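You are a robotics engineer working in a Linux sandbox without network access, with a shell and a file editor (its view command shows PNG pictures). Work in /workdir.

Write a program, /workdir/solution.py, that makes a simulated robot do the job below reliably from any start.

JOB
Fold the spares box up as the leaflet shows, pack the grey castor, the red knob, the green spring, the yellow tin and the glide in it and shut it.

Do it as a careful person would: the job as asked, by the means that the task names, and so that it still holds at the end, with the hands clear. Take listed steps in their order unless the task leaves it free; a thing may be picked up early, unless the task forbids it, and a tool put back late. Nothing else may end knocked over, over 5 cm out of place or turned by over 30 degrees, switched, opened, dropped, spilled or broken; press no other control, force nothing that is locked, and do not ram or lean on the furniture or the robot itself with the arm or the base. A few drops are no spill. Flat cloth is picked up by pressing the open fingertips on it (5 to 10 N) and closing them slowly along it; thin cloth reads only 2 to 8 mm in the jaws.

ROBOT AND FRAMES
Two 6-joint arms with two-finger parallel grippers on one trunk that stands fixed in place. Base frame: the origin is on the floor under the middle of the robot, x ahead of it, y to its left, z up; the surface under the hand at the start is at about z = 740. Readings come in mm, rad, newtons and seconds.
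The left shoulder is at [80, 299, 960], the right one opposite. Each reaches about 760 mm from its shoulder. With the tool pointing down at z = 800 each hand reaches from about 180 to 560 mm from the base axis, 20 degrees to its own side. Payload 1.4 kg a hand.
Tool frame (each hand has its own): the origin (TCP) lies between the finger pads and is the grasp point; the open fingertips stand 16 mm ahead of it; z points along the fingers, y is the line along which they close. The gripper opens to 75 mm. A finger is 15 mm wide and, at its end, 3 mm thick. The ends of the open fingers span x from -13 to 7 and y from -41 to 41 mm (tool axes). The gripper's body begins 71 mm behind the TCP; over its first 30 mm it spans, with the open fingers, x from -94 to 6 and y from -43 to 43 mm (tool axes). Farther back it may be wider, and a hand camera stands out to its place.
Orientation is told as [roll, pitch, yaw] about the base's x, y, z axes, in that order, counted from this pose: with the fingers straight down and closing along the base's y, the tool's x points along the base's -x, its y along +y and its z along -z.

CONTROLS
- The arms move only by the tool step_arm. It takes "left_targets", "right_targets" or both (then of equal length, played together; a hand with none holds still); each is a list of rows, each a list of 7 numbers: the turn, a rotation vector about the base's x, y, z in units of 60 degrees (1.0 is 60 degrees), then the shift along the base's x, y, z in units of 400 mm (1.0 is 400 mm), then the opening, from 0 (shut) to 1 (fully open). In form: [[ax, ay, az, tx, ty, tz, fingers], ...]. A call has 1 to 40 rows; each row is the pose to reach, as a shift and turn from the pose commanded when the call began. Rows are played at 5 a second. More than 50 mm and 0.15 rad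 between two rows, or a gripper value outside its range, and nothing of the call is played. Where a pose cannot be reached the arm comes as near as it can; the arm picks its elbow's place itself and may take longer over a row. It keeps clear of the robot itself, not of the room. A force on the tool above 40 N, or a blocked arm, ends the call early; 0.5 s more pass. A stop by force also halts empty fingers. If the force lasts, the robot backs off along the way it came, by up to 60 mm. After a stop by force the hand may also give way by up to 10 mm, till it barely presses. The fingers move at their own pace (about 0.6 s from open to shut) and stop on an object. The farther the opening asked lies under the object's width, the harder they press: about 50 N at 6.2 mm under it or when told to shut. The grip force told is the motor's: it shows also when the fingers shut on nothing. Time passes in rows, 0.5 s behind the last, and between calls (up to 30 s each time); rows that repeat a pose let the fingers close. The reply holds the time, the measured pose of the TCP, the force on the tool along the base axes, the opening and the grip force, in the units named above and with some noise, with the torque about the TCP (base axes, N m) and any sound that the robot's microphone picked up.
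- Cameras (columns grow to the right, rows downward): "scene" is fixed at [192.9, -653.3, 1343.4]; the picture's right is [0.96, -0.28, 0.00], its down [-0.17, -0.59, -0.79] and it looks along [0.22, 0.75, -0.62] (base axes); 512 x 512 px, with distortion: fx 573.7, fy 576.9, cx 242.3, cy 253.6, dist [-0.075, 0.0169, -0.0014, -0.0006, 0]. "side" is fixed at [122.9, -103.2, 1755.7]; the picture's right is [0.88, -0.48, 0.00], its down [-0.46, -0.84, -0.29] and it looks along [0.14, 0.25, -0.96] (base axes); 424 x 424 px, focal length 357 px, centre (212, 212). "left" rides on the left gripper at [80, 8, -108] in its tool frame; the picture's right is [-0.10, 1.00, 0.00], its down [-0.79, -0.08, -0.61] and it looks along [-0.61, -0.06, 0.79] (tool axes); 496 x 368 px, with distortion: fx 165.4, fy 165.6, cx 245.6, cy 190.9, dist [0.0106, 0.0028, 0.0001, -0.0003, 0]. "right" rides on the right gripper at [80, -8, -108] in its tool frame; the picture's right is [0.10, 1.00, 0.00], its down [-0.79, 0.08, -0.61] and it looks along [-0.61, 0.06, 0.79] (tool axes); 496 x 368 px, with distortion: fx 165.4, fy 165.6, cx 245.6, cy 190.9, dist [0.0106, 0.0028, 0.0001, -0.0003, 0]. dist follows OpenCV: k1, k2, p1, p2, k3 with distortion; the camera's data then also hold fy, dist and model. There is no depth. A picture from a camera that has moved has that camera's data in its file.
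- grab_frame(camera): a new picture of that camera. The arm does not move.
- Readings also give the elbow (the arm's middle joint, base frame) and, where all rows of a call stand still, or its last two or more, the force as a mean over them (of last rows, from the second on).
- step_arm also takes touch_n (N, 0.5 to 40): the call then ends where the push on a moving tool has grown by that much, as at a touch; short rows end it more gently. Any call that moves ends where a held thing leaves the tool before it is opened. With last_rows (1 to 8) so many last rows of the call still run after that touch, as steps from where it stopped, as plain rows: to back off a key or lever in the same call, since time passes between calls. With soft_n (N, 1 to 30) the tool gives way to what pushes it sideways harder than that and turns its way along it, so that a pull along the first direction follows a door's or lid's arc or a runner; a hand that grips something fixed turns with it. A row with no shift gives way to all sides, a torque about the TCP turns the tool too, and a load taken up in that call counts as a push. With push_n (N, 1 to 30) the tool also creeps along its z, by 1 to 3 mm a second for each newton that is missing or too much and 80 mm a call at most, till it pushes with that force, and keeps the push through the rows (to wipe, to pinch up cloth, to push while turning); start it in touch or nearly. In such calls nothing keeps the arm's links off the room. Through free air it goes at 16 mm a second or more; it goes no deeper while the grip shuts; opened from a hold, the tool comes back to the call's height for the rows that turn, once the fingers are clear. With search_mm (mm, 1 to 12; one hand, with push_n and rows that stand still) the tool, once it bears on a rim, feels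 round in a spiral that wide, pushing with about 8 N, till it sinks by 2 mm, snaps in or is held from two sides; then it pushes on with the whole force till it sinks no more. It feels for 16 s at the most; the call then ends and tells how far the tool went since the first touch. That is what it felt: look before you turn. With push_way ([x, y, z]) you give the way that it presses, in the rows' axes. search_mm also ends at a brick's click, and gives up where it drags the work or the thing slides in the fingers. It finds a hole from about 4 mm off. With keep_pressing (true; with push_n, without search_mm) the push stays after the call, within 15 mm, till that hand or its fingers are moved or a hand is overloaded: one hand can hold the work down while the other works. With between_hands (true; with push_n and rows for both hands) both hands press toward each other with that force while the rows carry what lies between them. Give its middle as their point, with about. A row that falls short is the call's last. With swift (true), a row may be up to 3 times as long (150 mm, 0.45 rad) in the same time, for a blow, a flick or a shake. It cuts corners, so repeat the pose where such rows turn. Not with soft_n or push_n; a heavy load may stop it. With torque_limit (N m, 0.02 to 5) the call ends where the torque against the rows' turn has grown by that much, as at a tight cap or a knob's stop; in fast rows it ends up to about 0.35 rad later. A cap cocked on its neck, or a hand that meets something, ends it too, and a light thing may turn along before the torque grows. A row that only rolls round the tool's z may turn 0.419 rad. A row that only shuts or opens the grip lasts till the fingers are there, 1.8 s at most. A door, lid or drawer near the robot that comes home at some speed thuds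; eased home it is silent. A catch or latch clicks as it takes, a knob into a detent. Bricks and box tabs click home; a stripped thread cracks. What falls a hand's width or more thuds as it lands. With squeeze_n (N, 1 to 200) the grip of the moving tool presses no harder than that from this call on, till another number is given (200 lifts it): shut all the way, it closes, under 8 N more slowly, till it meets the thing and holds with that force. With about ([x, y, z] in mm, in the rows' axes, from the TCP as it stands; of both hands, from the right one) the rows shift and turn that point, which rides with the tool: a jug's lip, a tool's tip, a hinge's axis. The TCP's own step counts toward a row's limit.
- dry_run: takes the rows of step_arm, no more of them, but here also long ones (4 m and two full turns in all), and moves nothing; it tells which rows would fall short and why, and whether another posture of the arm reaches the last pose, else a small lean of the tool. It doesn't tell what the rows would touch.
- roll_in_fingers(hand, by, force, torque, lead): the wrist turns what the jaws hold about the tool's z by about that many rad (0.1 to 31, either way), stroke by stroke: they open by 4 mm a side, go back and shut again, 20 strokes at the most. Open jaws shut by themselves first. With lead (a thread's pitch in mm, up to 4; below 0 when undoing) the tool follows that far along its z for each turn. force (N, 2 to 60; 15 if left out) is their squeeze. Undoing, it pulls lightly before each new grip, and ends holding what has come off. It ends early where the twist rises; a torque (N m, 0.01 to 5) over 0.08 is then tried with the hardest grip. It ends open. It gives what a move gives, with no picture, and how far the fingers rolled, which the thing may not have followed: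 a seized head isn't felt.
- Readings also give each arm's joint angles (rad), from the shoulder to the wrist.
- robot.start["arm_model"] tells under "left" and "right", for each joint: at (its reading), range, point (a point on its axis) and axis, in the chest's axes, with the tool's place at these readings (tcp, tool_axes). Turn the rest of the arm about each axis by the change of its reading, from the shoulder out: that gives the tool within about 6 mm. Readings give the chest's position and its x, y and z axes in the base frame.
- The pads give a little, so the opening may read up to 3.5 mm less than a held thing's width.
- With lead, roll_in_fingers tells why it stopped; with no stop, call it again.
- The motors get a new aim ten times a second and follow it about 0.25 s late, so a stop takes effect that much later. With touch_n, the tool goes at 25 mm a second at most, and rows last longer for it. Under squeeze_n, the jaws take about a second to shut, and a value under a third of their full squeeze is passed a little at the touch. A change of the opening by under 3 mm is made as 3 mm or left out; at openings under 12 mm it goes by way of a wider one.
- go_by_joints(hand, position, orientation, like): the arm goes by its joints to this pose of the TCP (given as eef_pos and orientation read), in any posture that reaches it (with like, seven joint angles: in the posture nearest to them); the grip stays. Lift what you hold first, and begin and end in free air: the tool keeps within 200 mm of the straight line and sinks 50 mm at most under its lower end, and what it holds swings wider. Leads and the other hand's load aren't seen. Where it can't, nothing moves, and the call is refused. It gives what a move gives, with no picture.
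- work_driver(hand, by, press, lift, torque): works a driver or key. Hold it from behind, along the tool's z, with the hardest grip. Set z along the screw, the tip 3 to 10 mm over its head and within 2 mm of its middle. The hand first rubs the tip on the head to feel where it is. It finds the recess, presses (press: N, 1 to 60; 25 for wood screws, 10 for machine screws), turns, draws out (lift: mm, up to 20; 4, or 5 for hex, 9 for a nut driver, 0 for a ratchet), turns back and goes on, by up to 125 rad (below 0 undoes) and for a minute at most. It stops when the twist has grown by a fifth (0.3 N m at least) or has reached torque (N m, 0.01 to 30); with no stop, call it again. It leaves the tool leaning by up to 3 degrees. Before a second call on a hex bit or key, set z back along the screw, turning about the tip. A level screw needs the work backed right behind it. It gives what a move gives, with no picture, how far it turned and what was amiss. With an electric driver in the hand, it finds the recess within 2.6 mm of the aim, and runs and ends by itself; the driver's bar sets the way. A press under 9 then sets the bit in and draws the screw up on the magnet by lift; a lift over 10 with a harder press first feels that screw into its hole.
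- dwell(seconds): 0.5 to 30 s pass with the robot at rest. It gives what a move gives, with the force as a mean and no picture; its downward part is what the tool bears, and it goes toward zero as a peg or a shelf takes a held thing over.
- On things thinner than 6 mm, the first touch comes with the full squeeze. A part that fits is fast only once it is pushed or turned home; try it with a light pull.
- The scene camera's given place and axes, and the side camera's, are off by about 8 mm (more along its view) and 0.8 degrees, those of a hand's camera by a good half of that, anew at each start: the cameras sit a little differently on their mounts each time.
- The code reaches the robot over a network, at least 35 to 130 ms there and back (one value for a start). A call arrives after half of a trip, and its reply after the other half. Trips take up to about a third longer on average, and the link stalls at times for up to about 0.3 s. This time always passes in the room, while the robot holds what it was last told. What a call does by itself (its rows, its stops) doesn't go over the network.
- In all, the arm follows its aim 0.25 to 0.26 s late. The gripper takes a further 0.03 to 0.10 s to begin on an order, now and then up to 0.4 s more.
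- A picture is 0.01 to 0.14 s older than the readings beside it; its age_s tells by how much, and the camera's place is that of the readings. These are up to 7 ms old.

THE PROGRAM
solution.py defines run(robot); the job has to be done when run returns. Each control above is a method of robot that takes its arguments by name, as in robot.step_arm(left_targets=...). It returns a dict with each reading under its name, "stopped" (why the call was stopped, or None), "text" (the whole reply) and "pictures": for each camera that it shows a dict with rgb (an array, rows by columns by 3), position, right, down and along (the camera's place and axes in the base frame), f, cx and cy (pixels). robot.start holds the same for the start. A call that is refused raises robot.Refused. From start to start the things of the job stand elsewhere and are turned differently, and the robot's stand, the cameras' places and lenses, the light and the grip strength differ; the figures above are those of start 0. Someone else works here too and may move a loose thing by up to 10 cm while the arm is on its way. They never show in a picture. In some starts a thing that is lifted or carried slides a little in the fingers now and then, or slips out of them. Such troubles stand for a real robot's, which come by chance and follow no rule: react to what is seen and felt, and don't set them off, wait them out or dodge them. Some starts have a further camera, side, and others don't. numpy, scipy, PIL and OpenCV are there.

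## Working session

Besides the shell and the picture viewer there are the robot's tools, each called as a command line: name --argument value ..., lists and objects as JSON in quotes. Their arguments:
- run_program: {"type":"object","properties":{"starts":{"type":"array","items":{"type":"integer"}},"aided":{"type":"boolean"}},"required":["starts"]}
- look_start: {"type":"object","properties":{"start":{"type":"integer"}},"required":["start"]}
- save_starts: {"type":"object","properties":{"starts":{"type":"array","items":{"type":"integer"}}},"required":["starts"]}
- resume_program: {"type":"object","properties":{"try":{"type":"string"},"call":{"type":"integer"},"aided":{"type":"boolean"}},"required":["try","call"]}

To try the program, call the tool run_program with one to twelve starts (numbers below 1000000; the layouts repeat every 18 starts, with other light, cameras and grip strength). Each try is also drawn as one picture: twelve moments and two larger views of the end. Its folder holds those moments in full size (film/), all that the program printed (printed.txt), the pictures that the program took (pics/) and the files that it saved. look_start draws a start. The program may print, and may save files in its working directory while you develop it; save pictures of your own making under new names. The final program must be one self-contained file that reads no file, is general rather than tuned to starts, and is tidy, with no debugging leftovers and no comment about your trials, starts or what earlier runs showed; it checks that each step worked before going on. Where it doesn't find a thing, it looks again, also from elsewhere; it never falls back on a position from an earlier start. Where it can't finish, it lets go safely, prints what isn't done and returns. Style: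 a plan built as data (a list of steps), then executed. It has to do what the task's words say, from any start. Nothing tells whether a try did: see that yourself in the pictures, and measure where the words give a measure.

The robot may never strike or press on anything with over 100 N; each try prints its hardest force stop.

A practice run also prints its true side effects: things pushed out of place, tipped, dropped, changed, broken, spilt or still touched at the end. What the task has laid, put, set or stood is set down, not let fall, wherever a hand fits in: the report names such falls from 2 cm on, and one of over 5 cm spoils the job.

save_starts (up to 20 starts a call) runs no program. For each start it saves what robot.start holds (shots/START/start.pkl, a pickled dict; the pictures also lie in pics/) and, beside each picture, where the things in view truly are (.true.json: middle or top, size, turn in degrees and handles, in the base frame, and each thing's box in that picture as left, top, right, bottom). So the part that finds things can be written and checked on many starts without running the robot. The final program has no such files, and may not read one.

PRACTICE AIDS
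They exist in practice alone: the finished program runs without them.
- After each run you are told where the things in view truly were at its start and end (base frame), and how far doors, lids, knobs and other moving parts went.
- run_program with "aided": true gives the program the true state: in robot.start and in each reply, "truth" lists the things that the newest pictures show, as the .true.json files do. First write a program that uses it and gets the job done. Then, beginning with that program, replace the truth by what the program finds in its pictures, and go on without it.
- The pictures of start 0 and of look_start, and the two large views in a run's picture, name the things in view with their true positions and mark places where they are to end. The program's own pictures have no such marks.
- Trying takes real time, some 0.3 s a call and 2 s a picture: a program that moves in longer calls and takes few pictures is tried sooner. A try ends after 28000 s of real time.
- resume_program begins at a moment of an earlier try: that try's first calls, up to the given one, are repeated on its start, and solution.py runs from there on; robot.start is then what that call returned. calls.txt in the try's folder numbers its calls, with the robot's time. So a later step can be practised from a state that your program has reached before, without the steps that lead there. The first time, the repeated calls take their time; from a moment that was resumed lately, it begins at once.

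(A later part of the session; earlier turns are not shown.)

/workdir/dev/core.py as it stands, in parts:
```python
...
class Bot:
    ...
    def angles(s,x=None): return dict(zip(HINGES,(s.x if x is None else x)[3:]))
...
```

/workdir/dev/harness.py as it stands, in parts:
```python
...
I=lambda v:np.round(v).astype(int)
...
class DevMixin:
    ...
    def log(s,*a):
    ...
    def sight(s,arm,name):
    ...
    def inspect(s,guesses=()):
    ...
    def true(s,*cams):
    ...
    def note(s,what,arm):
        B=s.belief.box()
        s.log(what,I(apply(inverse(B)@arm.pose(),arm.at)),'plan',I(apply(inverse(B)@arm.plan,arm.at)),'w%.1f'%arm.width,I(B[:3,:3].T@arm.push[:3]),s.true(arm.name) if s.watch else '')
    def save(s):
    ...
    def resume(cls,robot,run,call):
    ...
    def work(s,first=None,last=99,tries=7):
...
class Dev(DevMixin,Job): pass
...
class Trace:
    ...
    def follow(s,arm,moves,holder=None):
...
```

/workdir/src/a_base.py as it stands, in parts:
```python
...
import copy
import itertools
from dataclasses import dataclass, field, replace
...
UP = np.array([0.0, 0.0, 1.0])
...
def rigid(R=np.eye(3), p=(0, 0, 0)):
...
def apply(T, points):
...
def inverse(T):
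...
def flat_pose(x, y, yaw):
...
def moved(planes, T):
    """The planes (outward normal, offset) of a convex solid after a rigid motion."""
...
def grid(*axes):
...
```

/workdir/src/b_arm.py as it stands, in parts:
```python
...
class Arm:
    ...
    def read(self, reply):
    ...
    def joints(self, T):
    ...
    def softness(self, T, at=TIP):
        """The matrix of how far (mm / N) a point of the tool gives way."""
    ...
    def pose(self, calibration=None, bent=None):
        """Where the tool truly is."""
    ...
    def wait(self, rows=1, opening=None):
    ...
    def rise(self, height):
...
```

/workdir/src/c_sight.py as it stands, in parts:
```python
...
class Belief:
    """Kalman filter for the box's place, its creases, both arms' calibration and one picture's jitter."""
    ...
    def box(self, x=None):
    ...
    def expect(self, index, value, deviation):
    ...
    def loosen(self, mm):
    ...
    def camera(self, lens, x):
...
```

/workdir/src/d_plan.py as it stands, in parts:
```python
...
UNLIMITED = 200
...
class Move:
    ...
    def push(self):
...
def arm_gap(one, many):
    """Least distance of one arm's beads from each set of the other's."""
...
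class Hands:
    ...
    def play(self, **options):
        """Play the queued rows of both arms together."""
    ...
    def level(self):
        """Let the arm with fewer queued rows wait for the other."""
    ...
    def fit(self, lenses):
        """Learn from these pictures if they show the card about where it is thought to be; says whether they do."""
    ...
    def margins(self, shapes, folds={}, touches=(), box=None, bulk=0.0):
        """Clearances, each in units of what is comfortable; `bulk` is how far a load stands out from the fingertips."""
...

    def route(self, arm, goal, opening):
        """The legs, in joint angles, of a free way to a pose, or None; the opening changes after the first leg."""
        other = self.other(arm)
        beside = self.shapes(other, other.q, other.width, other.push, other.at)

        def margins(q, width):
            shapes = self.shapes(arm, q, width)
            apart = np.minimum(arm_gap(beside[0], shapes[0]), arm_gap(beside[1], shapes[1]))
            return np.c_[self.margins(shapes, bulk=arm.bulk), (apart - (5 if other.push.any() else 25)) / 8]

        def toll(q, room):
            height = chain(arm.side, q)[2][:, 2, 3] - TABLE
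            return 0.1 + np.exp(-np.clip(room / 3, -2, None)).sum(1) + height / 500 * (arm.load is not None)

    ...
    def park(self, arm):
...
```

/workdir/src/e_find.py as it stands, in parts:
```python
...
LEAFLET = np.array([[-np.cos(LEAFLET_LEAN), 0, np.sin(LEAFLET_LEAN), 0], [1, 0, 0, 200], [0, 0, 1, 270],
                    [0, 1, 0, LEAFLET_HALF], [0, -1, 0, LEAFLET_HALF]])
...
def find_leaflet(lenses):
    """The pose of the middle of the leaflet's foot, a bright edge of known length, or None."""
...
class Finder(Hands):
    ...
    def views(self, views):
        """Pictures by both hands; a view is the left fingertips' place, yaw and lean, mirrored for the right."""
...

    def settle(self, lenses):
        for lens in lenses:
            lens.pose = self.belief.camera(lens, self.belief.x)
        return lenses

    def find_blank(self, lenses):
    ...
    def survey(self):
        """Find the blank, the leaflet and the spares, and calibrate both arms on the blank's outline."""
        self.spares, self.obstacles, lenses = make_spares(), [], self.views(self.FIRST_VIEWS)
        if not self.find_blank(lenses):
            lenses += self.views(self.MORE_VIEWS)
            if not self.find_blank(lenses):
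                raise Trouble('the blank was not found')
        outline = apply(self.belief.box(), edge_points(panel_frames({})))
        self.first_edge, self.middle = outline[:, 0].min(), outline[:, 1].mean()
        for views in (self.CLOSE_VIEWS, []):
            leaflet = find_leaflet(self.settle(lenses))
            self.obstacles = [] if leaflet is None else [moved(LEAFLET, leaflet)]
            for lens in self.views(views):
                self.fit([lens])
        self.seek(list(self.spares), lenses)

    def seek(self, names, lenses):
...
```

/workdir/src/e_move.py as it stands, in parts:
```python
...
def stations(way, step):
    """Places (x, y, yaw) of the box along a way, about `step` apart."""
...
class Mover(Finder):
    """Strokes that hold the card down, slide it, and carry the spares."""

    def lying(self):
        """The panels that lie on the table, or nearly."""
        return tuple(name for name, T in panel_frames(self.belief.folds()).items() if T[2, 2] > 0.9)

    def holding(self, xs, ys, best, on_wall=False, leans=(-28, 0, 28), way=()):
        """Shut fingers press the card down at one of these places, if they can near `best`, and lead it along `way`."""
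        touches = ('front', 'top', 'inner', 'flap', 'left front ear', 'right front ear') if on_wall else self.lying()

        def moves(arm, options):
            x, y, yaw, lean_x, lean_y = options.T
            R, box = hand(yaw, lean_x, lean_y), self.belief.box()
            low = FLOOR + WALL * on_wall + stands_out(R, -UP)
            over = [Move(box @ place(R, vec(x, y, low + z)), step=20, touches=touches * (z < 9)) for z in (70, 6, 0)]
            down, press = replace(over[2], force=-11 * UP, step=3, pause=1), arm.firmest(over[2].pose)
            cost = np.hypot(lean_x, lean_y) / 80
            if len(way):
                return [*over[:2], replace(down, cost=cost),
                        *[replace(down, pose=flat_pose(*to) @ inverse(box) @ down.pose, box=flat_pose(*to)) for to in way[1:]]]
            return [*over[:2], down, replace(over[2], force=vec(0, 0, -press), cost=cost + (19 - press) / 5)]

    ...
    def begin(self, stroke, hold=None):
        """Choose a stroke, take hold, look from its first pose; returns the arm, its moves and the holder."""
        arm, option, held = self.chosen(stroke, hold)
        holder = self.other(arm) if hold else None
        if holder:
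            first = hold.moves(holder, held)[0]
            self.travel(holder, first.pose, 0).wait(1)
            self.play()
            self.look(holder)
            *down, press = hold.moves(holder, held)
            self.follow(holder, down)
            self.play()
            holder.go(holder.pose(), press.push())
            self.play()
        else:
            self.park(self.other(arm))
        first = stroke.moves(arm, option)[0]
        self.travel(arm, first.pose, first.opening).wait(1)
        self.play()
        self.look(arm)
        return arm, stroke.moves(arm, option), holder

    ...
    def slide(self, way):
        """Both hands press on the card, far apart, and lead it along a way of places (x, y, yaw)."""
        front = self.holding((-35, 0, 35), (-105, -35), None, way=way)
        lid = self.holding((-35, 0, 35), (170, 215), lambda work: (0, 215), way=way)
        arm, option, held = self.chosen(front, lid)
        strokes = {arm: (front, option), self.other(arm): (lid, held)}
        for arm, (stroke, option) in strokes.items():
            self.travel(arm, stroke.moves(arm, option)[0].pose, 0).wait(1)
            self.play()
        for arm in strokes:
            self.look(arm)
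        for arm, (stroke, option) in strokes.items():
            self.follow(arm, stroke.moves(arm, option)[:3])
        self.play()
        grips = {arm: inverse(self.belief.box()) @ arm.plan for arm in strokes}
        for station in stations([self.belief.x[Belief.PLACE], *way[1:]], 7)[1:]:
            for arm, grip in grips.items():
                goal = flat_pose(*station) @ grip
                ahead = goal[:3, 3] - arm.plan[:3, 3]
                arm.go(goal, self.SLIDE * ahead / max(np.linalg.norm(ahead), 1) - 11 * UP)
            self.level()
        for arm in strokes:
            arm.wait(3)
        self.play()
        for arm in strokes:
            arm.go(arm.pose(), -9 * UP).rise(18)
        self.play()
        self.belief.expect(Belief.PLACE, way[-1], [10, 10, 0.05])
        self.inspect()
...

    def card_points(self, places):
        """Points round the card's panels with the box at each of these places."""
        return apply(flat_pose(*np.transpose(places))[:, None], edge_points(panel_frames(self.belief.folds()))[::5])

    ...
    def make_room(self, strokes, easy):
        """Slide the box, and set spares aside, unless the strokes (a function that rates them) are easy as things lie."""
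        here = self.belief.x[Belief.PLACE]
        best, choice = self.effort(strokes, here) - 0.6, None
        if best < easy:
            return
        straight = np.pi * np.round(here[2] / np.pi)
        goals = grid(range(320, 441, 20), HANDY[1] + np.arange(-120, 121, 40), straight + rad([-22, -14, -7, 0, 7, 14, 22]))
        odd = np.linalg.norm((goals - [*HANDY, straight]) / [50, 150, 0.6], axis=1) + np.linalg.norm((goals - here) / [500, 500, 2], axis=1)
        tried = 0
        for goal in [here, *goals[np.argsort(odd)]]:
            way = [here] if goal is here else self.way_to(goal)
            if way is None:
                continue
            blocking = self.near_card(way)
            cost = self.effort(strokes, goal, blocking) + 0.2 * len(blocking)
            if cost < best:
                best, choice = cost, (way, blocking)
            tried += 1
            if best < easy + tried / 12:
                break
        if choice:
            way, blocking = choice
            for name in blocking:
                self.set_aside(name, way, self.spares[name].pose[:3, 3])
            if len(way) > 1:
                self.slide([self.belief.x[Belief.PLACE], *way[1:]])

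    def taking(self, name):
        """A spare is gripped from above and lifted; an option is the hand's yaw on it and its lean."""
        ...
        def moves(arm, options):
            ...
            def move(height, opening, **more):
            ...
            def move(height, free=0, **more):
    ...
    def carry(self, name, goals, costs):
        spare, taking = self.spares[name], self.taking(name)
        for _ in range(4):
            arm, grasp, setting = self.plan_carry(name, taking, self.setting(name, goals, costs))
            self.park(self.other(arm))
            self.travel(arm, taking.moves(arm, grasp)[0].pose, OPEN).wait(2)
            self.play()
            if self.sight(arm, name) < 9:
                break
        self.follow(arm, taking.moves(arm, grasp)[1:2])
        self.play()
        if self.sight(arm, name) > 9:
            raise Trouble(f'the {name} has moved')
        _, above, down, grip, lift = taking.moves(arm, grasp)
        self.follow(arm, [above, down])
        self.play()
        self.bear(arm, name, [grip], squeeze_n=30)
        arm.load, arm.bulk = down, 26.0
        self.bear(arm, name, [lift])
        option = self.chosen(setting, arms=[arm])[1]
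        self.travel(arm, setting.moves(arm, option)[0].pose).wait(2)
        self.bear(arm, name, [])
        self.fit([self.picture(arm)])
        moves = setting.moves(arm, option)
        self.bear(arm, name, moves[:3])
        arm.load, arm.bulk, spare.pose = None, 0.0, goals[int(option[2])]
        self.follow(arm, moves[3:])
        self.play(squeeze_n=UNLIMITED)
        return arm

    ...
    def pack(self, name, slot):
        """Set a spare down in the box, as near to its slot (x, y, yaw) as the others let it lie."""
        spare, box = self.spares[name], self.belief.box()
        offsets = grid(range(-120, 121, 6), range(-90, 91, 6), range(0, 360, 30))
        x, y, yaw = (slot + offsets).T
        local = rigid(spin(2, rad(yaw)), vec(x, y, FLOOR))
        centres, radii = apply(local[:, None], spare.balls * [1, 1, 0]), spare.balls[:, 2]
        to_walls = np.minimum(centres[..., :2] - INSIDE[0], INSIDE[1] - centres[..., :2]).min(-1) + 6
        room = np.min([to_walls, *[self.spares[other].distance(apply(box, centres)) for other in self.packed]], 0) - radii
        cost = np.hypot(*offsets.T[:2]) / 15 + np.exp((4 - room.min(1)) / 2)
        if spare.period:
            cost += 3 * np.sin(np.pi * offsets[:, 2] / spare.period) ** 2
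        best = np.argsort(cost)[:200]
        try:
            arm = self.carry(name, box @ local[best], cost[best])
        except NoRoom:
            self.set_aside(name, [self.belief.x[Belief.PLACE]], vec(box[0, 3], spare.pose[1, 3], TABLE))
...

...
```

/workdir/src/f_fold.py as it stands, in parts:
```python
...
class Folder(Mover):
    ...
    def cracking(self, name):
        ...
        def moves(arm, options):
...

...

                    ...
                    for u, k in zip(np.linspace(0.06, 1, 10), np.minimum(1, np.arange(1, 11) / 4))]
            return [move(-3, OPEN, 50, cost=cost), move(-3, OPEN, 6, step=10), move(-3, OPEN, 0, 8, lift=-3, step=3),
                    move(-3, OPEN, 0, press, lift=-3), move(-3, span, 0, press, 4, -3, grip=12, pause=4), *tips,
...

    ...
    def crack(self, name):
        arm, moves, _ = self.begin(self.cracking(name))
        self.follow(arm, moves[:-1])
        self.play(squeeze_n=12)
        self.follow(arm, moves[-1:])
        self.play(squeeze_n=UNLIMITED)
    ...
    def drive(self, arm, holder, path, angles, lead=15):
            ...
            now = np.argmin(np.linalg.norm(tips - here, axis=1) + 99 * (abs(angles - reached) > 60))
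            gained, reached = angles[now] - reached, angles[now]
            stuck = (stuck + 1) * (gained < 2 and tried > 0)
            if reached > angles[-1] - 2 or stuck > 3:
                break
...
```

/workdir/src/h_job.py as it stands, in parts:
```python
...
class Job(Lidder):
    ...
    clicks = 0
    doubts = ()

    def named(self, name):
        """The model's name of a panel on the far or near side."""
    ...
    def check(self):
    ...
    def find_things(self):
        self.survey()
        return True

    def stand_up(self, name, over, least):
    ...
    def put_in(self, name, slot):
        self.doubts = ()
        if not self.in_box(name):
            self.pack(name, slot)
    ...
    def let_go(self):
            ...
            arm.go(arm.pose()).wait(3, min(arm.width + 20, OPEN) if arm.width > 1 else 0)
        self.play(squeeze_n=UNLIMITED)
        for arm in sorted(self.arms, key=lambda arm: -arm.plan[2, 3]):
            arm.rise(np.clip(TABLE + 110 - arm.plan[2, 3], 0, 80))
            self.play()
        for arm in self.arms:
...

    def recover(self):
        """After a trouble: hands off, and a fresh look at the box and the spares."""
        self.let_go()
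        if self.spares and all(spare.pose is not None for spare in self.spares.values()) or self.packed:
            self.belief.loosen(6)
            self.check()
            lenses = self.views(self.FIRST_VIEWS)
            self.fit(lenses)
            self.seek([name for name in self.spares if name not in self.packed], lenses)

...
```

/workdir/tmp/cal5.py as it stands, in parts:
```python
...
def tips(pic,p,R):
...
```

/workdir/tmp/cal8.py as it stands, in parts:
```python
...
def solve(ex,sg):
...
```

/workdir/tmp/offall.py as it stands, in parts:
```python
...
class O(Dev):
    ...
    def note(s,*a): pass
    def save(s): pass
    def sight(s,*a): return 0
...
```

```bash
cd /workdir; python3 - <<'E'
p='src/f_fold.py';s=open(p).read()
s=s.replace("move(-3, OPEN, 6, step=10), move(-3, OPEN, 0, 8, lift=-3, step=3),","move(-3, OPEN, 14, step=12), move(-3, OPEN, 0, step=3), move(-3, OPEN, 0, 8, lift=-3),")
s=s.replace("""        self.follow(arm, moves[:-1])
        self.play(squeeze_n=12)
""","""        self.follow(arm, moves[:4])
        self.play()
        self.note('touch', arm)
        self.follow(arm, moves[4:-1])
        self.play(squeeze_n=12)
""")
open(p,'w').write(s)
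p='src/e_move.py';s=open(p).read()
s=s.replace("""            self.play()
            holder.go(holder.pose(), press.push())""","""            self.play()
            self.note('hold', holder)
            holder.go(holder.pose(), press.push())""")
s=s.replace("for z in (70, 6, 0)]","for z in (70, 12, 0)]").replace("touches=touches * (z < 9)","touches=touches * (z < 20)")
open(p,'w').write(s)
p='dev/harness.py';s=open(p).read()
s=s.replace("I(B[:3,:3].T@arm.push[:3]),s.true(arm.name) if s.watch else '')","I(B[:3,:3].T@arm.push[:3]),'F',I(-B[:3,:3].T@arm.force),s.true(arm.name) if s.watch else '')")
open(p,'w').write(s)
E
cat > tmp/L.sh <<'E'
#!/bin/bash
# L.sh RUN [from-pattern]
for d in /workdir/runs/$1*; do echo "## $(basename $d)"; sed -n "/${2:-= 1 }/,\$p" $d/log.txt | sed "s/'//g;s/  */ /g;s/\[ /[/g;s/\.\]/]/g;s/\. / /g;s/fit True/fit/;s/ d \[-\?0[.0-9]* -\?0[.0-9]* -\?0[.0-9]*\]//" | cut -c1-${3:-170}; done
E
chmod +x tmp/L.sh
```

```text
(no output)
```

run_program --starts '[4,0]' --aided true

```text
start 4: the program ran to its end; ended at 706 s after 242 calls; force stops 1, the hardest at 40 N; side effects: spares pack is still touched; spares pack inner is still touched; spares pack left side is still touched; picture: runs/060_start4/film.png
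truly, at the start (base frame, mm): spares box middle [380.0, -38.0, 741.0], turned 2.0 degrees; grey castor middle [300.0, -300.0, 760.0], turned -85.0 degrees; spares box inside top [380.0, -37.0, 743.0], turned 2.0 degrees; red knob middle [263.0, -222.0, 756.0], turned -17.0 degrees; green spring middle [606.0, -134.0, 753.0], turned 162.0 degrees; yellow tin middle [490.0, 369.0, 751.0], turned 37.0 degrees; glide middle [667.0, 225.0, 760.0], turned 63.0 degrees; spares box wall top middle [386.0, -171.0, 741.0], turned to -0.0 degrees (shut 90.0, open 0.0); spares box front wall middle [384.0, -142.0, 741.0], turned to -0.0 degrees (shut 90.0, open 0.0); spares box inner wall middle [387.0, -201.0, 741.0], turned to -0.0 degrees (shut 90.0, open 0.0); spares box left front ear middle [262.0, -146.0, 741.0], turned to -0.0 degrees (shut 90.0, open 0.0); grey castor wheels middle [277.0, -302.0, 760.0], turned to -0.0 degrees (shut 0.0, open 360.0); spares box right front ear middle [507.0, -136.0, 741.0], turned to -0.0 degrees (shut 90.0, open 0.0); spares box left side middle [257.0, -43.0, 741.0], turned to 0.0 degrees (shut 90.0, open 0.0); spares box left lid wing middle [260.0, 162.0, 741.0], turned to 0.0 degrees (shut 90.0, open 0.0); spares box lid middle [373.0, 163.0, 741.0], turned to 0.0 degrees (shut 90.0, open 0.0)
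truly, at the end (base frame, mm): spares box middle [377.0, -8.0, 741.0], turned 2.0 degrees; grey castor middle [300.0, -300.0, 760.0], turned -85.0 degrees; spares box inside top [377.0, -6.0, 743.0], turned 2.0 degrees; red knob middle [403.0, -345.0, 756.0], turned -76.0 degrees; green spring middle [606.0, -134.0, 753.0], turned 162.0 degrees; yellow tin middle [490.0, 369.0, 751.0], turned 37.0 degrees; glide middle [667.0, 225.0, 760.0], turned 63.0 degrees; spares box left side middle [283.0, -11.0, 768.0], turned to 95.8 degrees (shut 90.0, open 0.0); spares box front wall middle [381.0, -111.0, 741.0], turned to 0.0 degrees (shut 90.0, open 0.0); spares box right front ear middle [487.0, -106.0, 767.0], turned to -12.0 degrees (shut 90.0, open 0.0); spares box wall top middle [382.0, -141.0, 741.0], turned to 0.0 degrees (shut 90.0, open 0.0); spares box left back ear middle [279.0, 91.0, 768.0], turned to 0.3 degrees (shut 90.0, open 0.0); spares box right side middle [477.0, -4.0, 768.0], turned to 82.6 degrees (shut 90.0, open 0.0); spares box inner wall middle [383.0, -170.0, 741.0], turned to -0.0 degrees (shut 90.0, open 0.0); spares box left front ear middle [287.0, -114.0, 768.0], turned to 0.1 degrees (shut 90.0, open 0.0); spares box back wall middle [373.0, 95.0, 742.0], turned to 0.0 degrees (shut 90.0, open 0.0)
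truly, parts that move: spares box wall top turns from 90 (shut) to 0 (open) degrees: -0 at the start, -0 to 0.6 on the way, 0 at the end; spares box front wall turns from 90 (shut) to 0 (open) degrees: -0 at the start, -0 to 0.3 on the way, 0 at the end; spares box inner wall turns from 90 (shut) to 0 (open) degrees: -0 at the start, -0 to -0 on the way, -0 at the end; spares box left front ear turns from 90 (shut) to 0 (open) degrees: -0 at the start, -0 to 0.2 on the way, 0.1 at the end; grey castor wheels turns from 0 (shut) to 360 (open) degrees: -0 at the start, -0 to -0 on the way, -0 at the end; spares box right front ear turns from 90 (shut) to 0 (open) degrees: -0 at the start, -28.5 to -0 on the way, -12 at the end; spares box left side turns from 90 (shut) to 0 (open) degrees: 0 at the start, 0 to 95.8 on the way, 95.8 at the end; spares box left lid wing turns from 90 (shut) to 0 (open) degrees: 0 at the start, 0 to 0.4 on the way, 0.4 at the end
failed at 2 fold the near side wall up
EXC Trouble('a move was cut short: out of reach') ['run:4', 'work:117', 'let_go:126', 'play:96']

start 0: the program ran to its end; ended at 562 s after 221 calls; force stops 0; side effects: none; picture: runs/060_start0/film.png
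truly, at the start (base frame, mm): spares box middle [341.0, 47.0, 741.0], turned -12.0 degrees; grey castor middle [250.0, -250.0, 760.0], turned -85.0 degrees; spares box inside top [341.0, 48.0, 743.0], turned -12.0 degrees; red knob middle [332.0, -204.0, 756.0], turned -166.0 degrees; green spring middle [482.0, -152.0, 753.0], turned -127.0 degrees; yellow tin middle [367.0, 466.0, 751.0], turned -59.0 degrees; glide middle [216.0, 402.0, 760.0], turned -35.0 degrees; spares box lid middle [382.0, 244.0, 741.0], turned to 0.0 degrees (shut 90.0, open 0.0); spares box lid flap middle [402.0, 335.0, 741.0], turned to 0.0 degrees (shut 90.0, open 0.0); spares box inner wall middle [308.0, -113.0, 741.0], turned to -0.0 degrees (shut 90.0, open 0.0); spares box left lid wing middle [273.0, 270.0, 741.0], turned to 0.0 degrees (shut 90.0, open 0.0); spares box wall top middle [314.0, -84.0, 741.0], turned to -0.0 degrees (shut 90.0, open 0.0); spares box front wall middle [320.0, -55.0, 741.0], turned to -0.0 degrees (shut 90.0, open 0.0); spares box right lid wing middle [493.0, 224.0, 741.0], turned to 0.0 degrees (shut 90.0, open 0.0); spares box back wall middle [362.0, 148.0, 741.0], turned to -0.0 degrees (shut 90.0, open 0.0); grey castor wheels middle [227.0, -252.0, 760.0], turned to -0.0 degrees (shut 0.0, open 360.0)
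truly, at the end (base frame, mm): spares box middle [386.0, 4.0, 742.0], turned -6.0 degrees; grey castor middle [250.0, -250.0, 760.0], turned -85.0 degrees; spares box inside top [386.0, 6.0, 743.0], turned -6.0 degrees; red knob middle [323.0, -323.0, 756.0], turned 24.0 degrees; green spring middle [562.0, -274.0, 753.0], turned 1.0 degrees; yellow tin middle [367.0, 466.0, 751.0], turned -59.0 degrees; glide middle [216.0, 402.0, 760.0], turned -35.0 degrees; grey castor wheels middle [227.0, -252.0, 760.0], turned to -0.0 degrees (shut 0.0, open 360.0); spares box lid flap middle [418.0, 297.0, 742.0], turned to 0.3 degrees (shut 90.0, open 0.0); spares box left lid wing middle [297.0, 219.0, 742.0], turned to 0.2 degrees (shut 90.0, open 0.0); spares box lid middle [408.0, 204.0, 741.0], turned to 0.0 degrees (shut 90.0, open 0.0); spares box inner wall middle [368.0, -157.0, 748.0], turned to -0.5 degrees (shut 90.0, open 0.0); spares box left back ear middle [283.0, 114.0, 767.0], turned to -32.9 degrees (shut 90.0, open 0.0); spares box wall top middle [372.0, -128.0, 742.0], turned to 11.1 degrees (shut 90.0, open 0.0); spares box left front ear middle [262.0, -81.0, 767.0], turned to -32.8 degrees (shut 90.0, open 0.0); spares box front wall middle [375.0, -99.0, 742.0], turned to -0.0 degrees (shut 90.0, open 0.0)
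truly, parts that move: spares box lid turns from 90 (shut) to 0 (open) degrees: 0 at the start, -0.2 to 0.1 on the way, 0 at the end; spares box lid flap turns from 90 (shut) to 0 (open) degrees: 0 at the start, 0 to 0.3 on the way, 0.3 at the end; spares box inner wall turns from 90 (shut) to 0 (open) degrees: -0 at the start, -0.5 to 0.1 on the way, -0.5 at the end; spares box left lid wing turns from 90 (shut) to 0 (open) degrees: 0 at the start, 0 to 0.2 on the way, 0.2 at the end; spares box wall top turns from 90 (shut) to 0 (open) degrees: -0 at the start, -0 to 11.1 on the way, 11.1 at the end; spares box front wall turns from 90 (shut) to 0 (open) degrees: -0 at the start, -0 to 0.1 on the way, -0 at the end; spares box right lid wing turns from 90 (shut) to 0 (open) degrees: 0 at the start, 0 to 0.2 on the way, 0.2 at the end; spares box back wall turns from 90 (shut) to 0 (open) degrees: -0 at the start, -0.1 to 0.2 on the way, 0 at the end
```

```bash
cd /workdir; tmp/L.sh 060
```

```text
## 060_start0
24 ===== 1 fold the far side wall up t=46
24 room 1 337,45,-12:0.9 4s
24 choose cracking 0.09 left [0 -1 0 47] None 0.7s
27 fit [27] [0.94] d [0.2 0.1 -0 ]
28 touch [80 0 5] plan [80 0 3] w74.9 [0 0 -8] F [4 -2 -11] 
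30 view left 211 [-160 240 136] -90 1.2s
33 view right 94 [-80 -80 136] 90 0.6s
35 fit [32, 35] [0.97, 0.94]
35 B 337 46 -12.6 Rside=20
37 T 340 47 -12.0 Rside~=20
37 room 1 337,46,-13:0.9 3s
37 choose folding_over 0.89 right [0 0 0 20] [5 0 45 20 -28] 3.4s
37 route left None 0.5s
40 fit [40] [0.99] d [0.1 -0.6 0 ]
41 hold [-3 1 7] plan [5 0 5] w0.0 [0 0 -11] F [3 -6 -19] 
44 fit [44] [0.98]
51 drive 21 -> 62 of 62 7 calls
62 drive 27 -> 120 of 152 11 calls
65 view right 94 [80 0 136] 135 0.5s
68 view left 213 [80 0 136] -135 1.4s
71 fit [67, 71] [0.99, 0.99]
71 B 337 45 -12.6 Rside=78
73 T 340 46 -12.0 Rbe=-1 Rfe=-1 Rside=78
73 room 1 337,45,-13:0.9 4s
73 choose folding_over 0.92 right [0 -60 -24 20] [5 0 -90 20 0] 3.2s
75 fit [75] [1.00] d [0.6 0.1 -0 ]
76 hold [0 4 5] plan [5 0 4] w0.0 [0 0 -11] F [2 2 -18] 
79 fit [79] [0.95] d [-0.3 -0.2 0 ]
91 drive 79 -> 146 of 157 12 calls
94 view right 95 [-80 -160 206] 135 0.7s
98 view left 211 [80 160 136] 0 1.3s
100 fit [97, 100] [0.98, 1.00]
100 B 336 45 -12.5 Rbe=-11 Rfe=-10 Rside=87
102 T 340 46 -12.0 Rbe=-11 Rside=86
102 ===== 2 fold the near side wall up t=249
102 aside red knob
102 plan_carry red knob right [80 5] 35 0.2s
105 fit [105] [0.71] d [0.1 0.1 0 ]
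105 sight red knob 1.2 [327 -210]/0 true [332 -204 756]/-76 tilt 0
107 fit [107] [0.82]
107 sight red knob 1.2 [327 -211]/0 true [332 -204 756]/-76 tilt 0
109 load 41.9
110 load 41.9
110 choose setting 0.79 right [0 5 48] None 0.1s
112 load 41.9
113 fit [113] [nan]
114 load 41.9
115 aside green spring
115 plan_carry green spring right [180 5] 40 1.1s
117 fit [117] [0.63] d [-0.1 -0.2 -0 ]
117 sight green spring 1.2 [476 -156]/140 true [482 -152 753]/-37 tilt 90
119 fit [119] [0.60]
119 sight green spring 0.0 [476 -156]/140 true [482 -152 753]/-37 tilt 90
121 load 27.4
122 load 27.4
122 choose setting 1.13 right [180 5 48] None 0.0s
123 load 27.4
124 fit [124] [0.92] d [-0 0.1 -0 ]
125 load 27.4
126 slide [336 45 -12] [400 -15 -7]
126 choose holding 0.0 right [0 -105 90 0 0] [0 215 0 0 0] 0.6s
129 fit [129] [0.95] d [0 -0.3 0 ]
130 fit [130] [0.96]
134 view right 106 [-80 0 206] 0 0.7s
137 view left 151 [-80 240 206] 0 0.9s
139 fit [136, 139] [0.99, 1.00] d [-20.3 13.8 -0.2]
139 B 380 -1 -7.2 Rbe=-11 Rfe=-10 Rside=87
141 T 382 3 -7.0 Rbe=-11
141 room 11 336,45,-12:inf 336,45,-12:inf 400,-15,0:3.1** 400,25,7:3.2** 400,-55,-7:3.1** 380,-15,0:6.9** 162s
141 choose cracking 0.58 right [0 1 0 37] None 0.4s
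144 fit [144] [0.94] d [0.2 -0.3 -0 ]
145 touch [-82 0 5] plan [-80 0 3] w74.6 [0 0 -8] F [0 0 -12] 
147 view right 114 [80 -160 136] 45 0.7s
150 view left 180 [80 160 136] -45 1.0s
152 fit [149, 152] [0.97, 0.98] d [1.1 1.4 0.1]
152 B 381 -0 -7.1 Lside=12 Rbe=-11 Rfe=-10 Rside=87
154 T 383 3 -7.0 Rbe=-11 Rside=85
154 slide [381 0 -7] [400 -15 -7]
154 choose holding 0.0 right [-35 -105 -45 0 0] [0 215 -90 0 0] 0.7s
157 fit [157] [1.00] d [0.1 -0.1 -0 ]
158 fit [158] [0.97]
162 view right 107 [-80 -160 206] 135 0.6s
165 view left 155 [-80 240 206] 0 0.9s
167 fit [164, 167] [0.98, 1.00] d [-14.1 10.8 0.2]
167 B 386 -4 -6.8 Lside=12 Rbe=-11 Rfe=-10 Rside=87
169 T 386 1 -6.0 Lside=13 Rbe=-11
169 room 4 381,-0,-7:6.4 381,-0,-7:6.4 400,-15,0:2.9 400,-15,-7:2.8 63s
169 choose folding_over 4.49 left [-61.3 90 0 20 ] [25 30 90 -20 28] 2.5s
171 fit [171] [0.95] d [-0.1 0 -0 ]
172 hold [22 27 7] plan [25 30 6] w0.0 [0 0 -11] F [-4 -2 -14] 
175 fit [175] [0.96] d [0 -0.2 0 ]
180 drive 12 -> 61 of 61 5 calls
193 drive 27 -> 152 of 152 13 calls
196 view right 113 [0 0 136] 0 0.7s
199 view left 176 [0 80 136] 0 1.0s
201 fit [198, 201] [0.94, 0.92]
201 B 385 -4 -6.9 Lbe=-34 Lfe=-32 Lside=86 Rbe=-11 Rfe=-10 Rside=87
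203 T 386 1 -6.0 Lbe=-33 Lside=86 Rbe=-11 Rfe=-11 Rside=85
203 ===== 3 lift the edge of the front t=513
203 room 1 385,-4,-7:0.3 0s
203 choose cracking 0.3 right [-12 -1 0 47] None 0.1s
206 fit [206] [0.84] d [-0.1 0.1 -0 ]
207 touch [-12 -119 4] plan [-12 -119 3] w74.2 [0 0 -8] F [1 1 -12] 
209 view right 114 [80 0 136] 135 0.8s
212 view left 176 [-160 80 206] 45 1.0s
214 fit [211, 214] [0.98, 0.97] d [0.9 1.5 -0 ]
214 B 386 -2 -6.9 Lbe=-33 Lfe=-32 Lside=86 Rbe=-11 Rfe=-11 Rside=87 inner=3 top=6
216 T 386 4 -6.0 Lbe=-33 Lfe=-33 Lside=86
221 END 386 4 -6.0 Lbe=-33 Lfe=-33 top=11
## 060_start4
24 ===== 1 fold the far side wall up t=47
24 room 1 385,-36,2:2.4 3s
24 choose cracking 0.25 right [0 1 0 47] None 0.4s
27 fit [27] [1.00] d [0.2 0 -0 ]
28 touch [80 1 6] plan [80 0 3] w74.8 [0 0 -8] F [4 3 -12] 
29 !! stopped in row 18 (right hand): the force on the tool passed its limit at 40 N (the readin (right, array([3, 1, -1]), [0.61, 0.73, 0.0, 2.02, -0.21, 1.95, 2.0])
29 TROUBLE a move was cut short: stopped in row 18 (right hand): the force on the [stand_up:45, crack:66, play:96]
33 view right 114 [-80 80 136] 45 0.8s
36 view left 175 [-80 240 206] -135 1.0s
38 fit [35, 38] [0.99, 0.97] d [-2.5 0.6 -0.4]
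38 B 383 -35 2.1 Rside=19
40 T 377 -37 2.0 Lside~=2 Rside~=22
52 fit [43, 44, 47, 48, 51, 52] [1.00, 0.97, 0.99, 0.99, 0.99, 0.98] d [-0.3 0.4 0 ]
52 room 1 383,-35,2:2.1 3s
52 choose folding_over 2.14 left [30.6 60 0 -20 ] [-25 0 135 20 0] 3.4s
54 fit [54] [0.99]
55 hold [-34 -5 7] plan [-25 0 5] w0.0 [0 0 -11] F [4 0 -21] 
58 fit [58] [0.99] d [-0.2 0.1 -0 ]
65 drive 20 -> 60 of 61 7 calls
79 drive 27 -> 137 of 153 14 calls
83 view left 175 [-80 240 206] -135 1.0s
86 view right 115 [0 -80 136] 135 0.7s
88 fit [85, 88] [0.98, 0.94] d [0.5 -0.2 -0 ]
88 B 383 -35 2.1 Rbe=-2 Rfe=-4 Rside=84
90 T 378 -38 2.0 Rfe=-4 Rside=82
90 room 1 383,-35,2:1.4 3s
90 choose folding_over 1.52 right [0 -60 0 20] [-25 30 -135 20 0] 3.2s
90 route left None 0.5s
94 fit [94] [0.97] d [0.3 -0.1 0 ]
95 hold [-32 36 7] plan [-25 30 5] w0.0 [0 0 -11] F [4 0 -17] 
98 fit [98] [0.97] d [-0.1 0.1 -0 ]
106 drive 84 -> 145 of 162 8 calls
109 view left 175 [-80 160 206] -135 1.1s
112 view right 115 [-80 -160 206] 135 0.7s
114 fit [111, 114] [0.98, 0.96]
114 B 383 -34 2.1 Rbe=-11 Rfe=-12 Rside=88
116 T 378 -38 2.0 Rfe=-12 Rside=87
116 ===== 2 fold the near side wall up t=300
116 aside red knob
116 plan_carry red knob right [60 5] 41 0.2s
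118 fit [118] [0.62] d [0 0.5 0 ]
118 sight red knob 1.2 [269 -222]/0 true [263 -222 756]/73 tilt 0
120 fit [120] [0.60] d [-0 0.2 0 ]
120 sight red knob 0.0 [269 -222]/0 true [263 -222 756]/73 tilt 0
122 load 41.1
123 load 41.1
123 choose setting 1.34 right [0 5 0] None 0.0s
124 load 41.1
125 fit [125] [0.95] d [-0.4 0.1 -0 ]
126 load 41.1
127 slide [382 -34 2] [400 25 7]
127 choose holding 0.0 right [-35 -105 -45 0 0] [0 215 45 0 0] 0.6s
130 fit [130] [0.99] d [-0.2 -0.2 -0 ]
131 fit [131] [1.00] d [-0 -0.4 -0 ]
135 view right 78 [-80 -160 206] 135 0.5s
138 view left 202 [-80 240 206] 0 1.2s
140 fit [137, 140] [0.97, 1.00] d [-12.7 -28.7 -3.9]
140 B 387 -4 3.1 Rbe=-12 Rfe=-12 Rside=88
142 T 381 -12 3.0 Rbe=-12
142 room 11 383,-34,2:7.7 383,-34,2:7.7* 400,-15,0:3.3* 400,-55,-7:3.2* 380,-15,0:7.1* 400,25,7:3.2* 130s
142 choose cracking 0.78 left [0 -1 0 37] None 0.4s
144 fit [144] [1.00] d [0 0.2 -0 ]
145 touch [-84 0 5] plan [-80 0 3] w74.5 [0 0 -8] F [0 -1 -13] 
147 view left 189 [80 240 136] -45 1.1s
150 view right 98 [80 -160 136] 45 0.6s
152 fit [149, 152] [0.97, 0.97] d [-3.5 -0.3 -0.2]
152 B 384 -4 2.9 Rbe=-12 Rfe=-12 Rside=88
154 T 378 -12 2.0 Lside~=2 Rbe=-12 Rfe=-12 Rside=86
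154 slide [384 -4 3] [400 25 7]
154 choose holding 0.0 right [-35 -105 -45 0 0] [0 215 -90 0 0] 0.6s
157 fit [157] [0.99] d [0.1 -0.1 0 ]
158 fit [158] [0.97] d [0.1 0.1 -0 ]
162 view right 85 [-80 -160 206] 135 0.5s
165 view left 199 [-80 240 206] 0 1.1s
167 fit [164, 167] [0.98, 1.00] d [-13.2 -22.3 -3.9]
167 B 387 3 3.1 Rbe=-12 Rfe=-12 Rside=88
169 T 379 -8 2.0 Rbe=-12
169 room 8 384,-4,3:6.8 384,-4,3:6.8 400,-15,0:3.3 400,25,0:3.2* 400,-55,0:3.2 400,25,7:3.2 92s
169 choose cracking 0.77 left [0 -1 0 37] None 0.3s
171 fit [171] [0.98] d [-0 0.1 -0 ]
172 touch [-84 0 6] plan [-80 0 3] w74.8 [0 0 -8] F [0 -1 -14] 
174 view left 191 [80 240 136] -45 1.1s
177 view right 97 [80 -160 136] 45 0.6s
179 fit [176, 179] [0.97, 0.97] d [-2.8 -0.2 -0.1]
179 B 384 3 3.0 Rbe=-12 Rfe=-12 Rside=88
181 T 377 -8 2.0 Lside~=2 Rbe=-12 Rfe=-12 Rside=86
181 slide [384 3 3] [400 25 7]
181 choose holding 0.0 right [-35 -105 -45 0 0] [0 215 -90 0 0] 0.7s
184 fit [184] [0.99]
185 fit [185] [0.97] d [0.2 0.1 -0 ]
189 view right 87 [-80 -160 206] 135 0.6s
192 view left 198 [-80 240 206] 0 1.3s
194 fit [191, 194] [0.98, 1.00] d [-14 -20.1 -3.8]
194 B 386 5 3.2 Rbe=-12 Rfe=-12 Rside=88
196 T 377 -8 2.0 Rbe=-12
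196 room 9 384,3,3:6.9 384,3,3:6.9 400,-15,0:3.3 400,-55,0:3.3 400,25,7:3.2 400,25,-7:3.3* 95s
196 choose cracking 0.76 left [0 -1 0 37] None 0.4s
198 fit [198] [1.00] d [-0.1 0.1 -0 ]
199 touch [-84 1 6] plan [-80 0 3] w74.8 [0 0 -8] F [-2 2 -12] 
201 view left 192 [80 240 136] -45 1.3s
204 view right 99 [80 -160 136] 45 0.7s
206 fit [203, 206] [0.96, 0.97] d [-1 0.3 -0.1]
206 B 385 5 3.1 Lside=16 Rbe=-12 Rfe=-12 Rside=88
208 T 377 -8 2.0 Lside=16 Rfe=-12 Rside=86
208 slide [385 5 3] [400 -15 0]
208 choose holding 0.0 right [-35 -105 -45 0 0] [0 215 -90 0 0] 0.7s
211 fit [211] [0.99] d [0.1 -0.1 0 ]
212 fit [212] [0.99] d [0.3 0 -0 ]
216 view right 101 [-80 -160 206] 135 0.7s
219 view left 170 [0 240 206] -45 0.9s
221 fit [218, 221] [0.98, 1.00] d [-13.4 18.5 3 ]
221 B 387 4 3.0 Lside=16 Rbe=-12 Rfe=-12 Rside=88
223 T 377 -8 2.0 Lside=16 Rbe=-12 Rside=86
223 room 6 385,5,3:6.6 385,5,3:6.6 400,-15,0:3.0 400,-15,7:3.0 400,-15,-7:3.0 400,25,0:2.9* 88s
223 choose folding_over 6.72 left [-30.6 90 12 -20 ] [55 -62 -90 -20 28] 2.5s
225 fit [225] [0.82] d [-0.1 -0.2 0 ]
226 hold [43 -64 8] plan [55 -62 8] w0.0 [0 0 -11] F [2 3 -15] 
229 fit [229] [0.65] d [-0.2 0.3 -0 ]
234 drive 16 -> 61 of 61 5 calls
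239 !! None [left hand out of reach, approached as far as the arm can: row 2 (row 2: the arm would meet the other arm; short by 3.0 mm and 0.0 rad)]
239 TROUBLE a move was cut short: out of reach [stand_up:47, fold_over:156, drive:55, drive:109, play:96]
241 !! None [left hand out of reach, approached as far as the arm can: row 2 (row 2: the arm would meet the other arm; short by 33.0 mm and 0.017 rad)]
241 TROUBLE again a move was cut short: out of reach [recover:135, let_go:129, play:96]
241 FAILED
242 !! None [left hand out of reach, approached as far as the arm can: row 1 (row 1: the arm would meet the other arm; short by 7.0 mm and 0.017 rad)]
```

```bash
cd /workdir; python3 - <<'E'
p='src/e_move.py';s=open(p).read()
a=s.index("        grips = {arm: inverse(self.belief.box()) @ arm.plan");b=s.index("    def card_points(")
s=s[:a]+'''        grips = {arm: inverse(self.belief.box()) @ arm.pose() for arm in strokes}
        pulls = {arm: np.zeros(2) for arm in strokes}
        for station in [*stations([self.belief.x[Belief.PLACE], *way[1:]], 10)[1:], *[way[-1]] * 3]:
            for arm, grip in grips.items():
                arm.go(flat_pose(*station) @ grip, [*pulls[arm], -11]).wait(1)
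            self.level()
            self.play()
            for arm, pull in pulls.items():
                lag = apply(arm.plan, TIP) - apply(arm.pose(), TIP)
                pull += 0.55 * np.linalg.solve(arm.softness(arm.plan)[:2, :2] + 0.3 * np.eye(2), lag[:2])
                pull /= max(np.linalg.norm(pull) / 13, 1)
                self.note('slide', arm)
        for arm in strokes:
            arm.go(arm.pose(), -9 * UP).rise(18)
        self.play()
        self.belief.expect(Belief.PLACE, way[-1], [10, 10, 0.05])
        self.inspect()

'''+s[b:]
s=s.replace('''        straight = np.pi * np.round(here[2] / np.pi)
        goals =''','''        self.place_leaflet()
        straight = np.pi * np.round(here[2] / np.pi)
        goals =''')
open(p,'w').write(s)
p='src/e_find.py';s=open(p).read()
s=s.replace('''        for views in (self.CLOSE_VIEWS, []):
            leaflet = find_leaflet(self.settle(lenses))
            self.obstacles = [] if leaflet is None else [moved(LEAFLET, leaflet)]
            for lens in self.views(views):
                self.fit([lens])
        self.seek(list(self.spares), lenses)
''','''        self.first_lenses = lenses
        self.place_leaflet()
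        for lens in self.views(self.CLOSE_VIEWS):
            self.fit([lens])
        self.place_leaflet()
        self.seek(list(self.spares), lenses)
''')
s=s.replace('''    def settle(self, lenses):
        for lens in lenses:
            lens.pose = self.belief.camera(lens, self.belief.x)
        return lenses
''','''    def place_leaflet(self):
        """Find the leaflet in the first pictures, with the cameras as they are now calibrated."""
        for lens in self.first_lenses:
            lens.pose = self.belief.camera(lens, self.belief.x)
        leaflet = find_leaflet(self.first_lenses)
        self.obstacles = [] if leaflet is None else [moved(LEAFLET, leaflet)]
''')
open(p,'w').write(s)
p='src/f_fold.py';s=open(p).read()
s=s.replace("""        self.follow(arm, moves[4:-1])
        self.play(squeeze_n=12)
""","""        self.follow(arm, moves[4:6])
        self.play(squeeze_n=12)
        self.note('gripped', arm)
        self.follow(arm, moves[6:-3])
        self.play()
        self.note('tipped', arm)
        self.follow(arm, moves[-3:-1])
        self.play()
""")
s=s.replace("""            gained, reached = angles[now] - reached, angles[now]
""","""            gained, reached = angles[now] - reached, angles[now]
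            self.note(f'   {reached:.0f} s{share:.1f} {np.round(apply(inverse(self.belief.box()), tips[now]))}', arm)
""")
open(p,'w').write(s)
p='src/h_job.py';s=open(p).read()
a=s.index("        for arm in sorted(self.arms, key=lambda arm: -arm.plan[2, 3]):");b=s.index("    def recover(")
s=s[:a]+'''        for arm in 2 * sorted(self.arms, key=lambda arm: -arm.plan[2, 3]):
            try:
                self.back_off(arm)
            except Trouble as trouble:
                print(f'backing off: {trouble}')
        for arm in sorted(self.arms, key=lambda arm: arm.side * arm.plan[1, 3]):
            self.park(arm)

    def back_off(self, arm):
        """A short move, upwards if it can, that gains most room from the work and the other arm."""
        ways = grid((-30, 0, 30), (-30, 0, 30), (0, 20, 45))
        q = arm.joints(rigid(p=ways * np.linspace(0.25, 1, 4)[:, None, None]) @ arm.plan)
        room = np.array([self.clearances(arm, each, arm.width) for each in q])
        cost = np.exp(-np.clip(room, -4, 3)).sum((0, 2)) + np.linalg.norm(ways - 20 * UP, axis=1) / 200
        arm.go(rigid(p=ways[cost.argmin()]) @ arm.plan, step=10)
        self.play()

'''+s[b:]
s=s.replace("if self.spares and all(spare.pose is not None for spare in self.spares.values()) or self.packed:\n            self.belief.loosen(6)\n            self.check()\n            lenses = self.views(self.FIRST_VIEWS)\n            self.fit(lenses)\n            self.seek([name for name in self.spares if name not in self.packed], lenses)",
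"""if self.surveyed:
            self.belief.loosen(6)
            self.check()
        if self.surveyed and self.handling:
            lenses = self.views(self.FIRST_VIEWS)
            self.fit(lenses)
            self.seek([name for name in self.spares if name not in self.packed], lenses)
            self.handling = False""")
s=s.replace("        self.survey()\n        return True","        self.survey()\n        self.surveyed = True\n        return True").replace("    doubts = ()\n","    doubts = ()\n    surveyed = False\n",1)
open(p,'w').write(s)
p='src/e_move.py';s=open(p).read()
s=s.replace("        spare, taking = self.spares[name], self.taking(name)\n","        spare, taking, self.handling = self.spares[name], self.taking(name), True\n")
s=s.replace("        self.play(squeeze_n=UNLIMITED)\n        return arm\n","        self.play(squeeze_n=UNLIMITED)\n        self.sight(arm, name)\n        self.handling = False\n")
s=s.replace("arm = self.carry(name, box @ local[best], cost[best])","self.carry(name, box @ local[best], cost[best])").replace("        self.sight(arm, name)\n        if not self.in_box","        if not self.in_box")
s=s.replace('''slide it, and carry the spares."""
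''','''slide it, and carry the spares."""

    handling = False
''')
open(p,'w').write(s)
p='src/d_plan.py';s=open(p).read()
a=s.index("        other = self.other(arm)\n        beside =");b=s.index("        def toll(")
s=s[:a]+"        margins = functools.partial(self.clearances, arm)\n\n"+s[b:]
s=s.replace("    def route(self",'''    def clearances(self, arm, q, opening):
        """The margins of an arm in free air, and last its margin from the other arm."""
        other = self.other(arm)
        beside, shapes = self.shapes(other, other.q, other.width, other.push, other.at), self.shapes(arm, q, opening)
        apart = np.minimum(arm_gap(beside[0], shapes[0]), arm_gap(beside[1], shapes[1]))
        return np.c_[self.margins(shapes, bulk=arm.bulk), (apart - (5 if other.push.any() else 25)) / 8]

    def route(self''')
open(p,'w').write(s)
p='src/a_base.py';s=open(p).read()
s=s.replace("import itertools","import functools\nimport itertools")
open(p,'w').write(s)
E
sed -i 's/    def save(s): pass/    def save(s): pass\n    def place_leaflet(s): pass/' tmp/offall.py
cat > solution.py <<'E'
import sys; sys.path.insert(0,'/workdir/dev')
from harness import *
@brief
def run(robot):
    J=Dev.resume(robot,'060_start0',216);J.surveyed=True;J.place_leaflet=lambda:0;J.save=lambda:Dev.save(J.bare())
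    J.work(tries=4)
E
python3 - <<'E'
p='/workdir/solution.py'
open(p,'w').write('''import sys; sys.path.insert(0,'/workdir/dev')
from harness import *
Dev.place_leaflet=lambda s:0
@brief
def run(robot):
    J=Dev.resume(robot,'060_start0',216);J.surveyed=True
    J.work(tries=4)
''')
E
ls runs/060_start0/*.pkl
```

```text
runs/060_start0/state0.pkl
runs/060_start0/state102.pkl
runs/060_start0/state203.pkl
runs/060_start0/state216.pkl
runs/060_start0/state24.pkl
```

resume_program --try "060_start0" --call 216 --aided true

```text
start 0: the program ran to its end; ended at 1207 s after 194 calls; force stops 0; side effects: none; picture: runs/061_start0/film.png
truly, at the start (base frame, mm): spares box middle [341.0, 47.0, 741.0], turned -12.0 degrees; grey castor middle [250.0, -250.0, 760.0], turned -85.0 degrees; spares box inside top [341.0, 48.0, 743.0], turned -12.0 degrees; red knob middle [332.0, -204.0, 756.0], turned -166.0 degrees; green spring middle [482.0, -152.0, 753.0], turned -127.0 degrees; yellow tin middle [367.0, 466.0, 751.0], turned -59.0 degrees; glide middle [216.0, 402.0, 760.0], turned -35.0 degrees; spares box lid middle [382.0, 244.0, 741.0], turned to 0.0 degrees (shut 90.0, open 0.0); spares box lid flap middle [402.0, 335.0, 741.0], turned to 0.0 degrees (shut 90.0, open 0.0); spares box inner wall middle [308.0, -113.0, 741.0], turned to -0.0 degrees (shut 90.0, open 0.0); spares box left lid wing middle [273.0, 270.0, 741.0], turned to 0.0 degrees (shut 90.0, open 0.0); spares box wall top middle [314.0, -84.0, 741.0], turned to -0.0 degrees (shut 90.0, open 0.0); spares box front wall middle [320.0, -55.0, 741.0], turned to -0.0 degrees (shut 90.0, open 0.0); spares box right lid wing middle [493.0, 224.0, 741.0], turned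 to 0.0 degrees (shut 90.0, open 0.0); spares box back wall middle [362.0, 148.0, 741.0], turned to -0.0 degrees (shut 90.0, open 0.0); grey castor wheels middle [227.0, -252.0, 760.0], turned to -0.0 degrees (shut 0.0, open 360.0)
truly, at the end (base frame, mm): spares box middle [387.0, 4.0, 741.0], turned -3.0 degrees; grey castor middle [250.0, -250.0, 760.0], turned -85.0 degrees; spares box inside top [387.0, 6.0, 743.0], turned -3.0 degrees; red knob middle [323.0, -323.0, 756.0], turned 24.0 degrees; green spring middle [562.0, -274.0, 753.0], turned 1.0 degrees; yellow tin middle [367.0, 466.0, 751.0], turned -59.0 degrees; glide middle [216.0, 402.0, 760.0], turned -35.0 degrees; grey castor wheels middle [227.0, -252.0, 760.0], turned to -0.0 degrees (shut 0.0, open 360.0); spares box lid flap middle [402.0, 299.0, 742.0], turned to 0.2 degrees (shut 90.0, open 0.0); spares box left lid wing middle [286.0, 214.0, 742.0], turned to 0.1 degrees (shut 90.0, open 0.0); spares box lid middle [397.0, 205.0, 742.0], turned to -0.1 degrees (shut 90.0, open 0.0); spares box wall top middle [381.0, -120.0, 767.0], turned to 70.3 degrees (shut 90.0, open 0.0); spares box inner wall middle [381.0, -105.0, 791.0], turned to 31.3 degrees (shut 90.0, open 0.0); spares box right lid wing middle [510.0, 203.0, 742.0], turned to 0.1 degrees (shut 90.0, open 0.0); spares box front wall middle [382.0, -96.0, 752.0], turned to 23.9 degrees (shut 90.0, open 0.0); spares box left back ear middle [321.0, 80.0, 770.0], turned to 91.2 degrees (shut 90.0, open 0.0)
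truly, parts that move: spares box lid turns from 90 (shut) to 0 (open) degrees: 0 at the start, -0.2 to 0.1 on the way, -0.1 at the end; spares box lid flap turns from 90 (shut) to 0 (open) degrees: 0 at the start, 0 to 0.3 on the way, 0.2 at the end; spares box inner wall turns from 90 (shut) to 0 (open) degrees: -0 at the start, -0.5 to 62.5 on the way, 31.3 at the end; spares box left lid wing turns from 90 (shut) to 0 (open) degrees: 0 at the start, 0 to 0.2 on the way, 0.1 at the end; spares box wall top turns from 90 (shut) to 0 (open) degrees: -0 at the start, -0 to 122.7 on the way, 70.3 at the end; spares box front wall turns from 90 (shut) to 0 (open) degrees: -0 at the start, -0.2 to 89.8 on the way, 23.9 at the end; spares box right lid wing turns from 90 (shut) to 0 (open) degrees: 0 at the start, 0 to 0.2 on the way, 0.1 at the end; spares box back wall turns from 90 (shut) to 0 (open) degrees: -0 at the start, -0.3 to 0.3 on the way, 0.1 at the end
failed at 8 raise the front and roll the inner wall in till its tabs click
```

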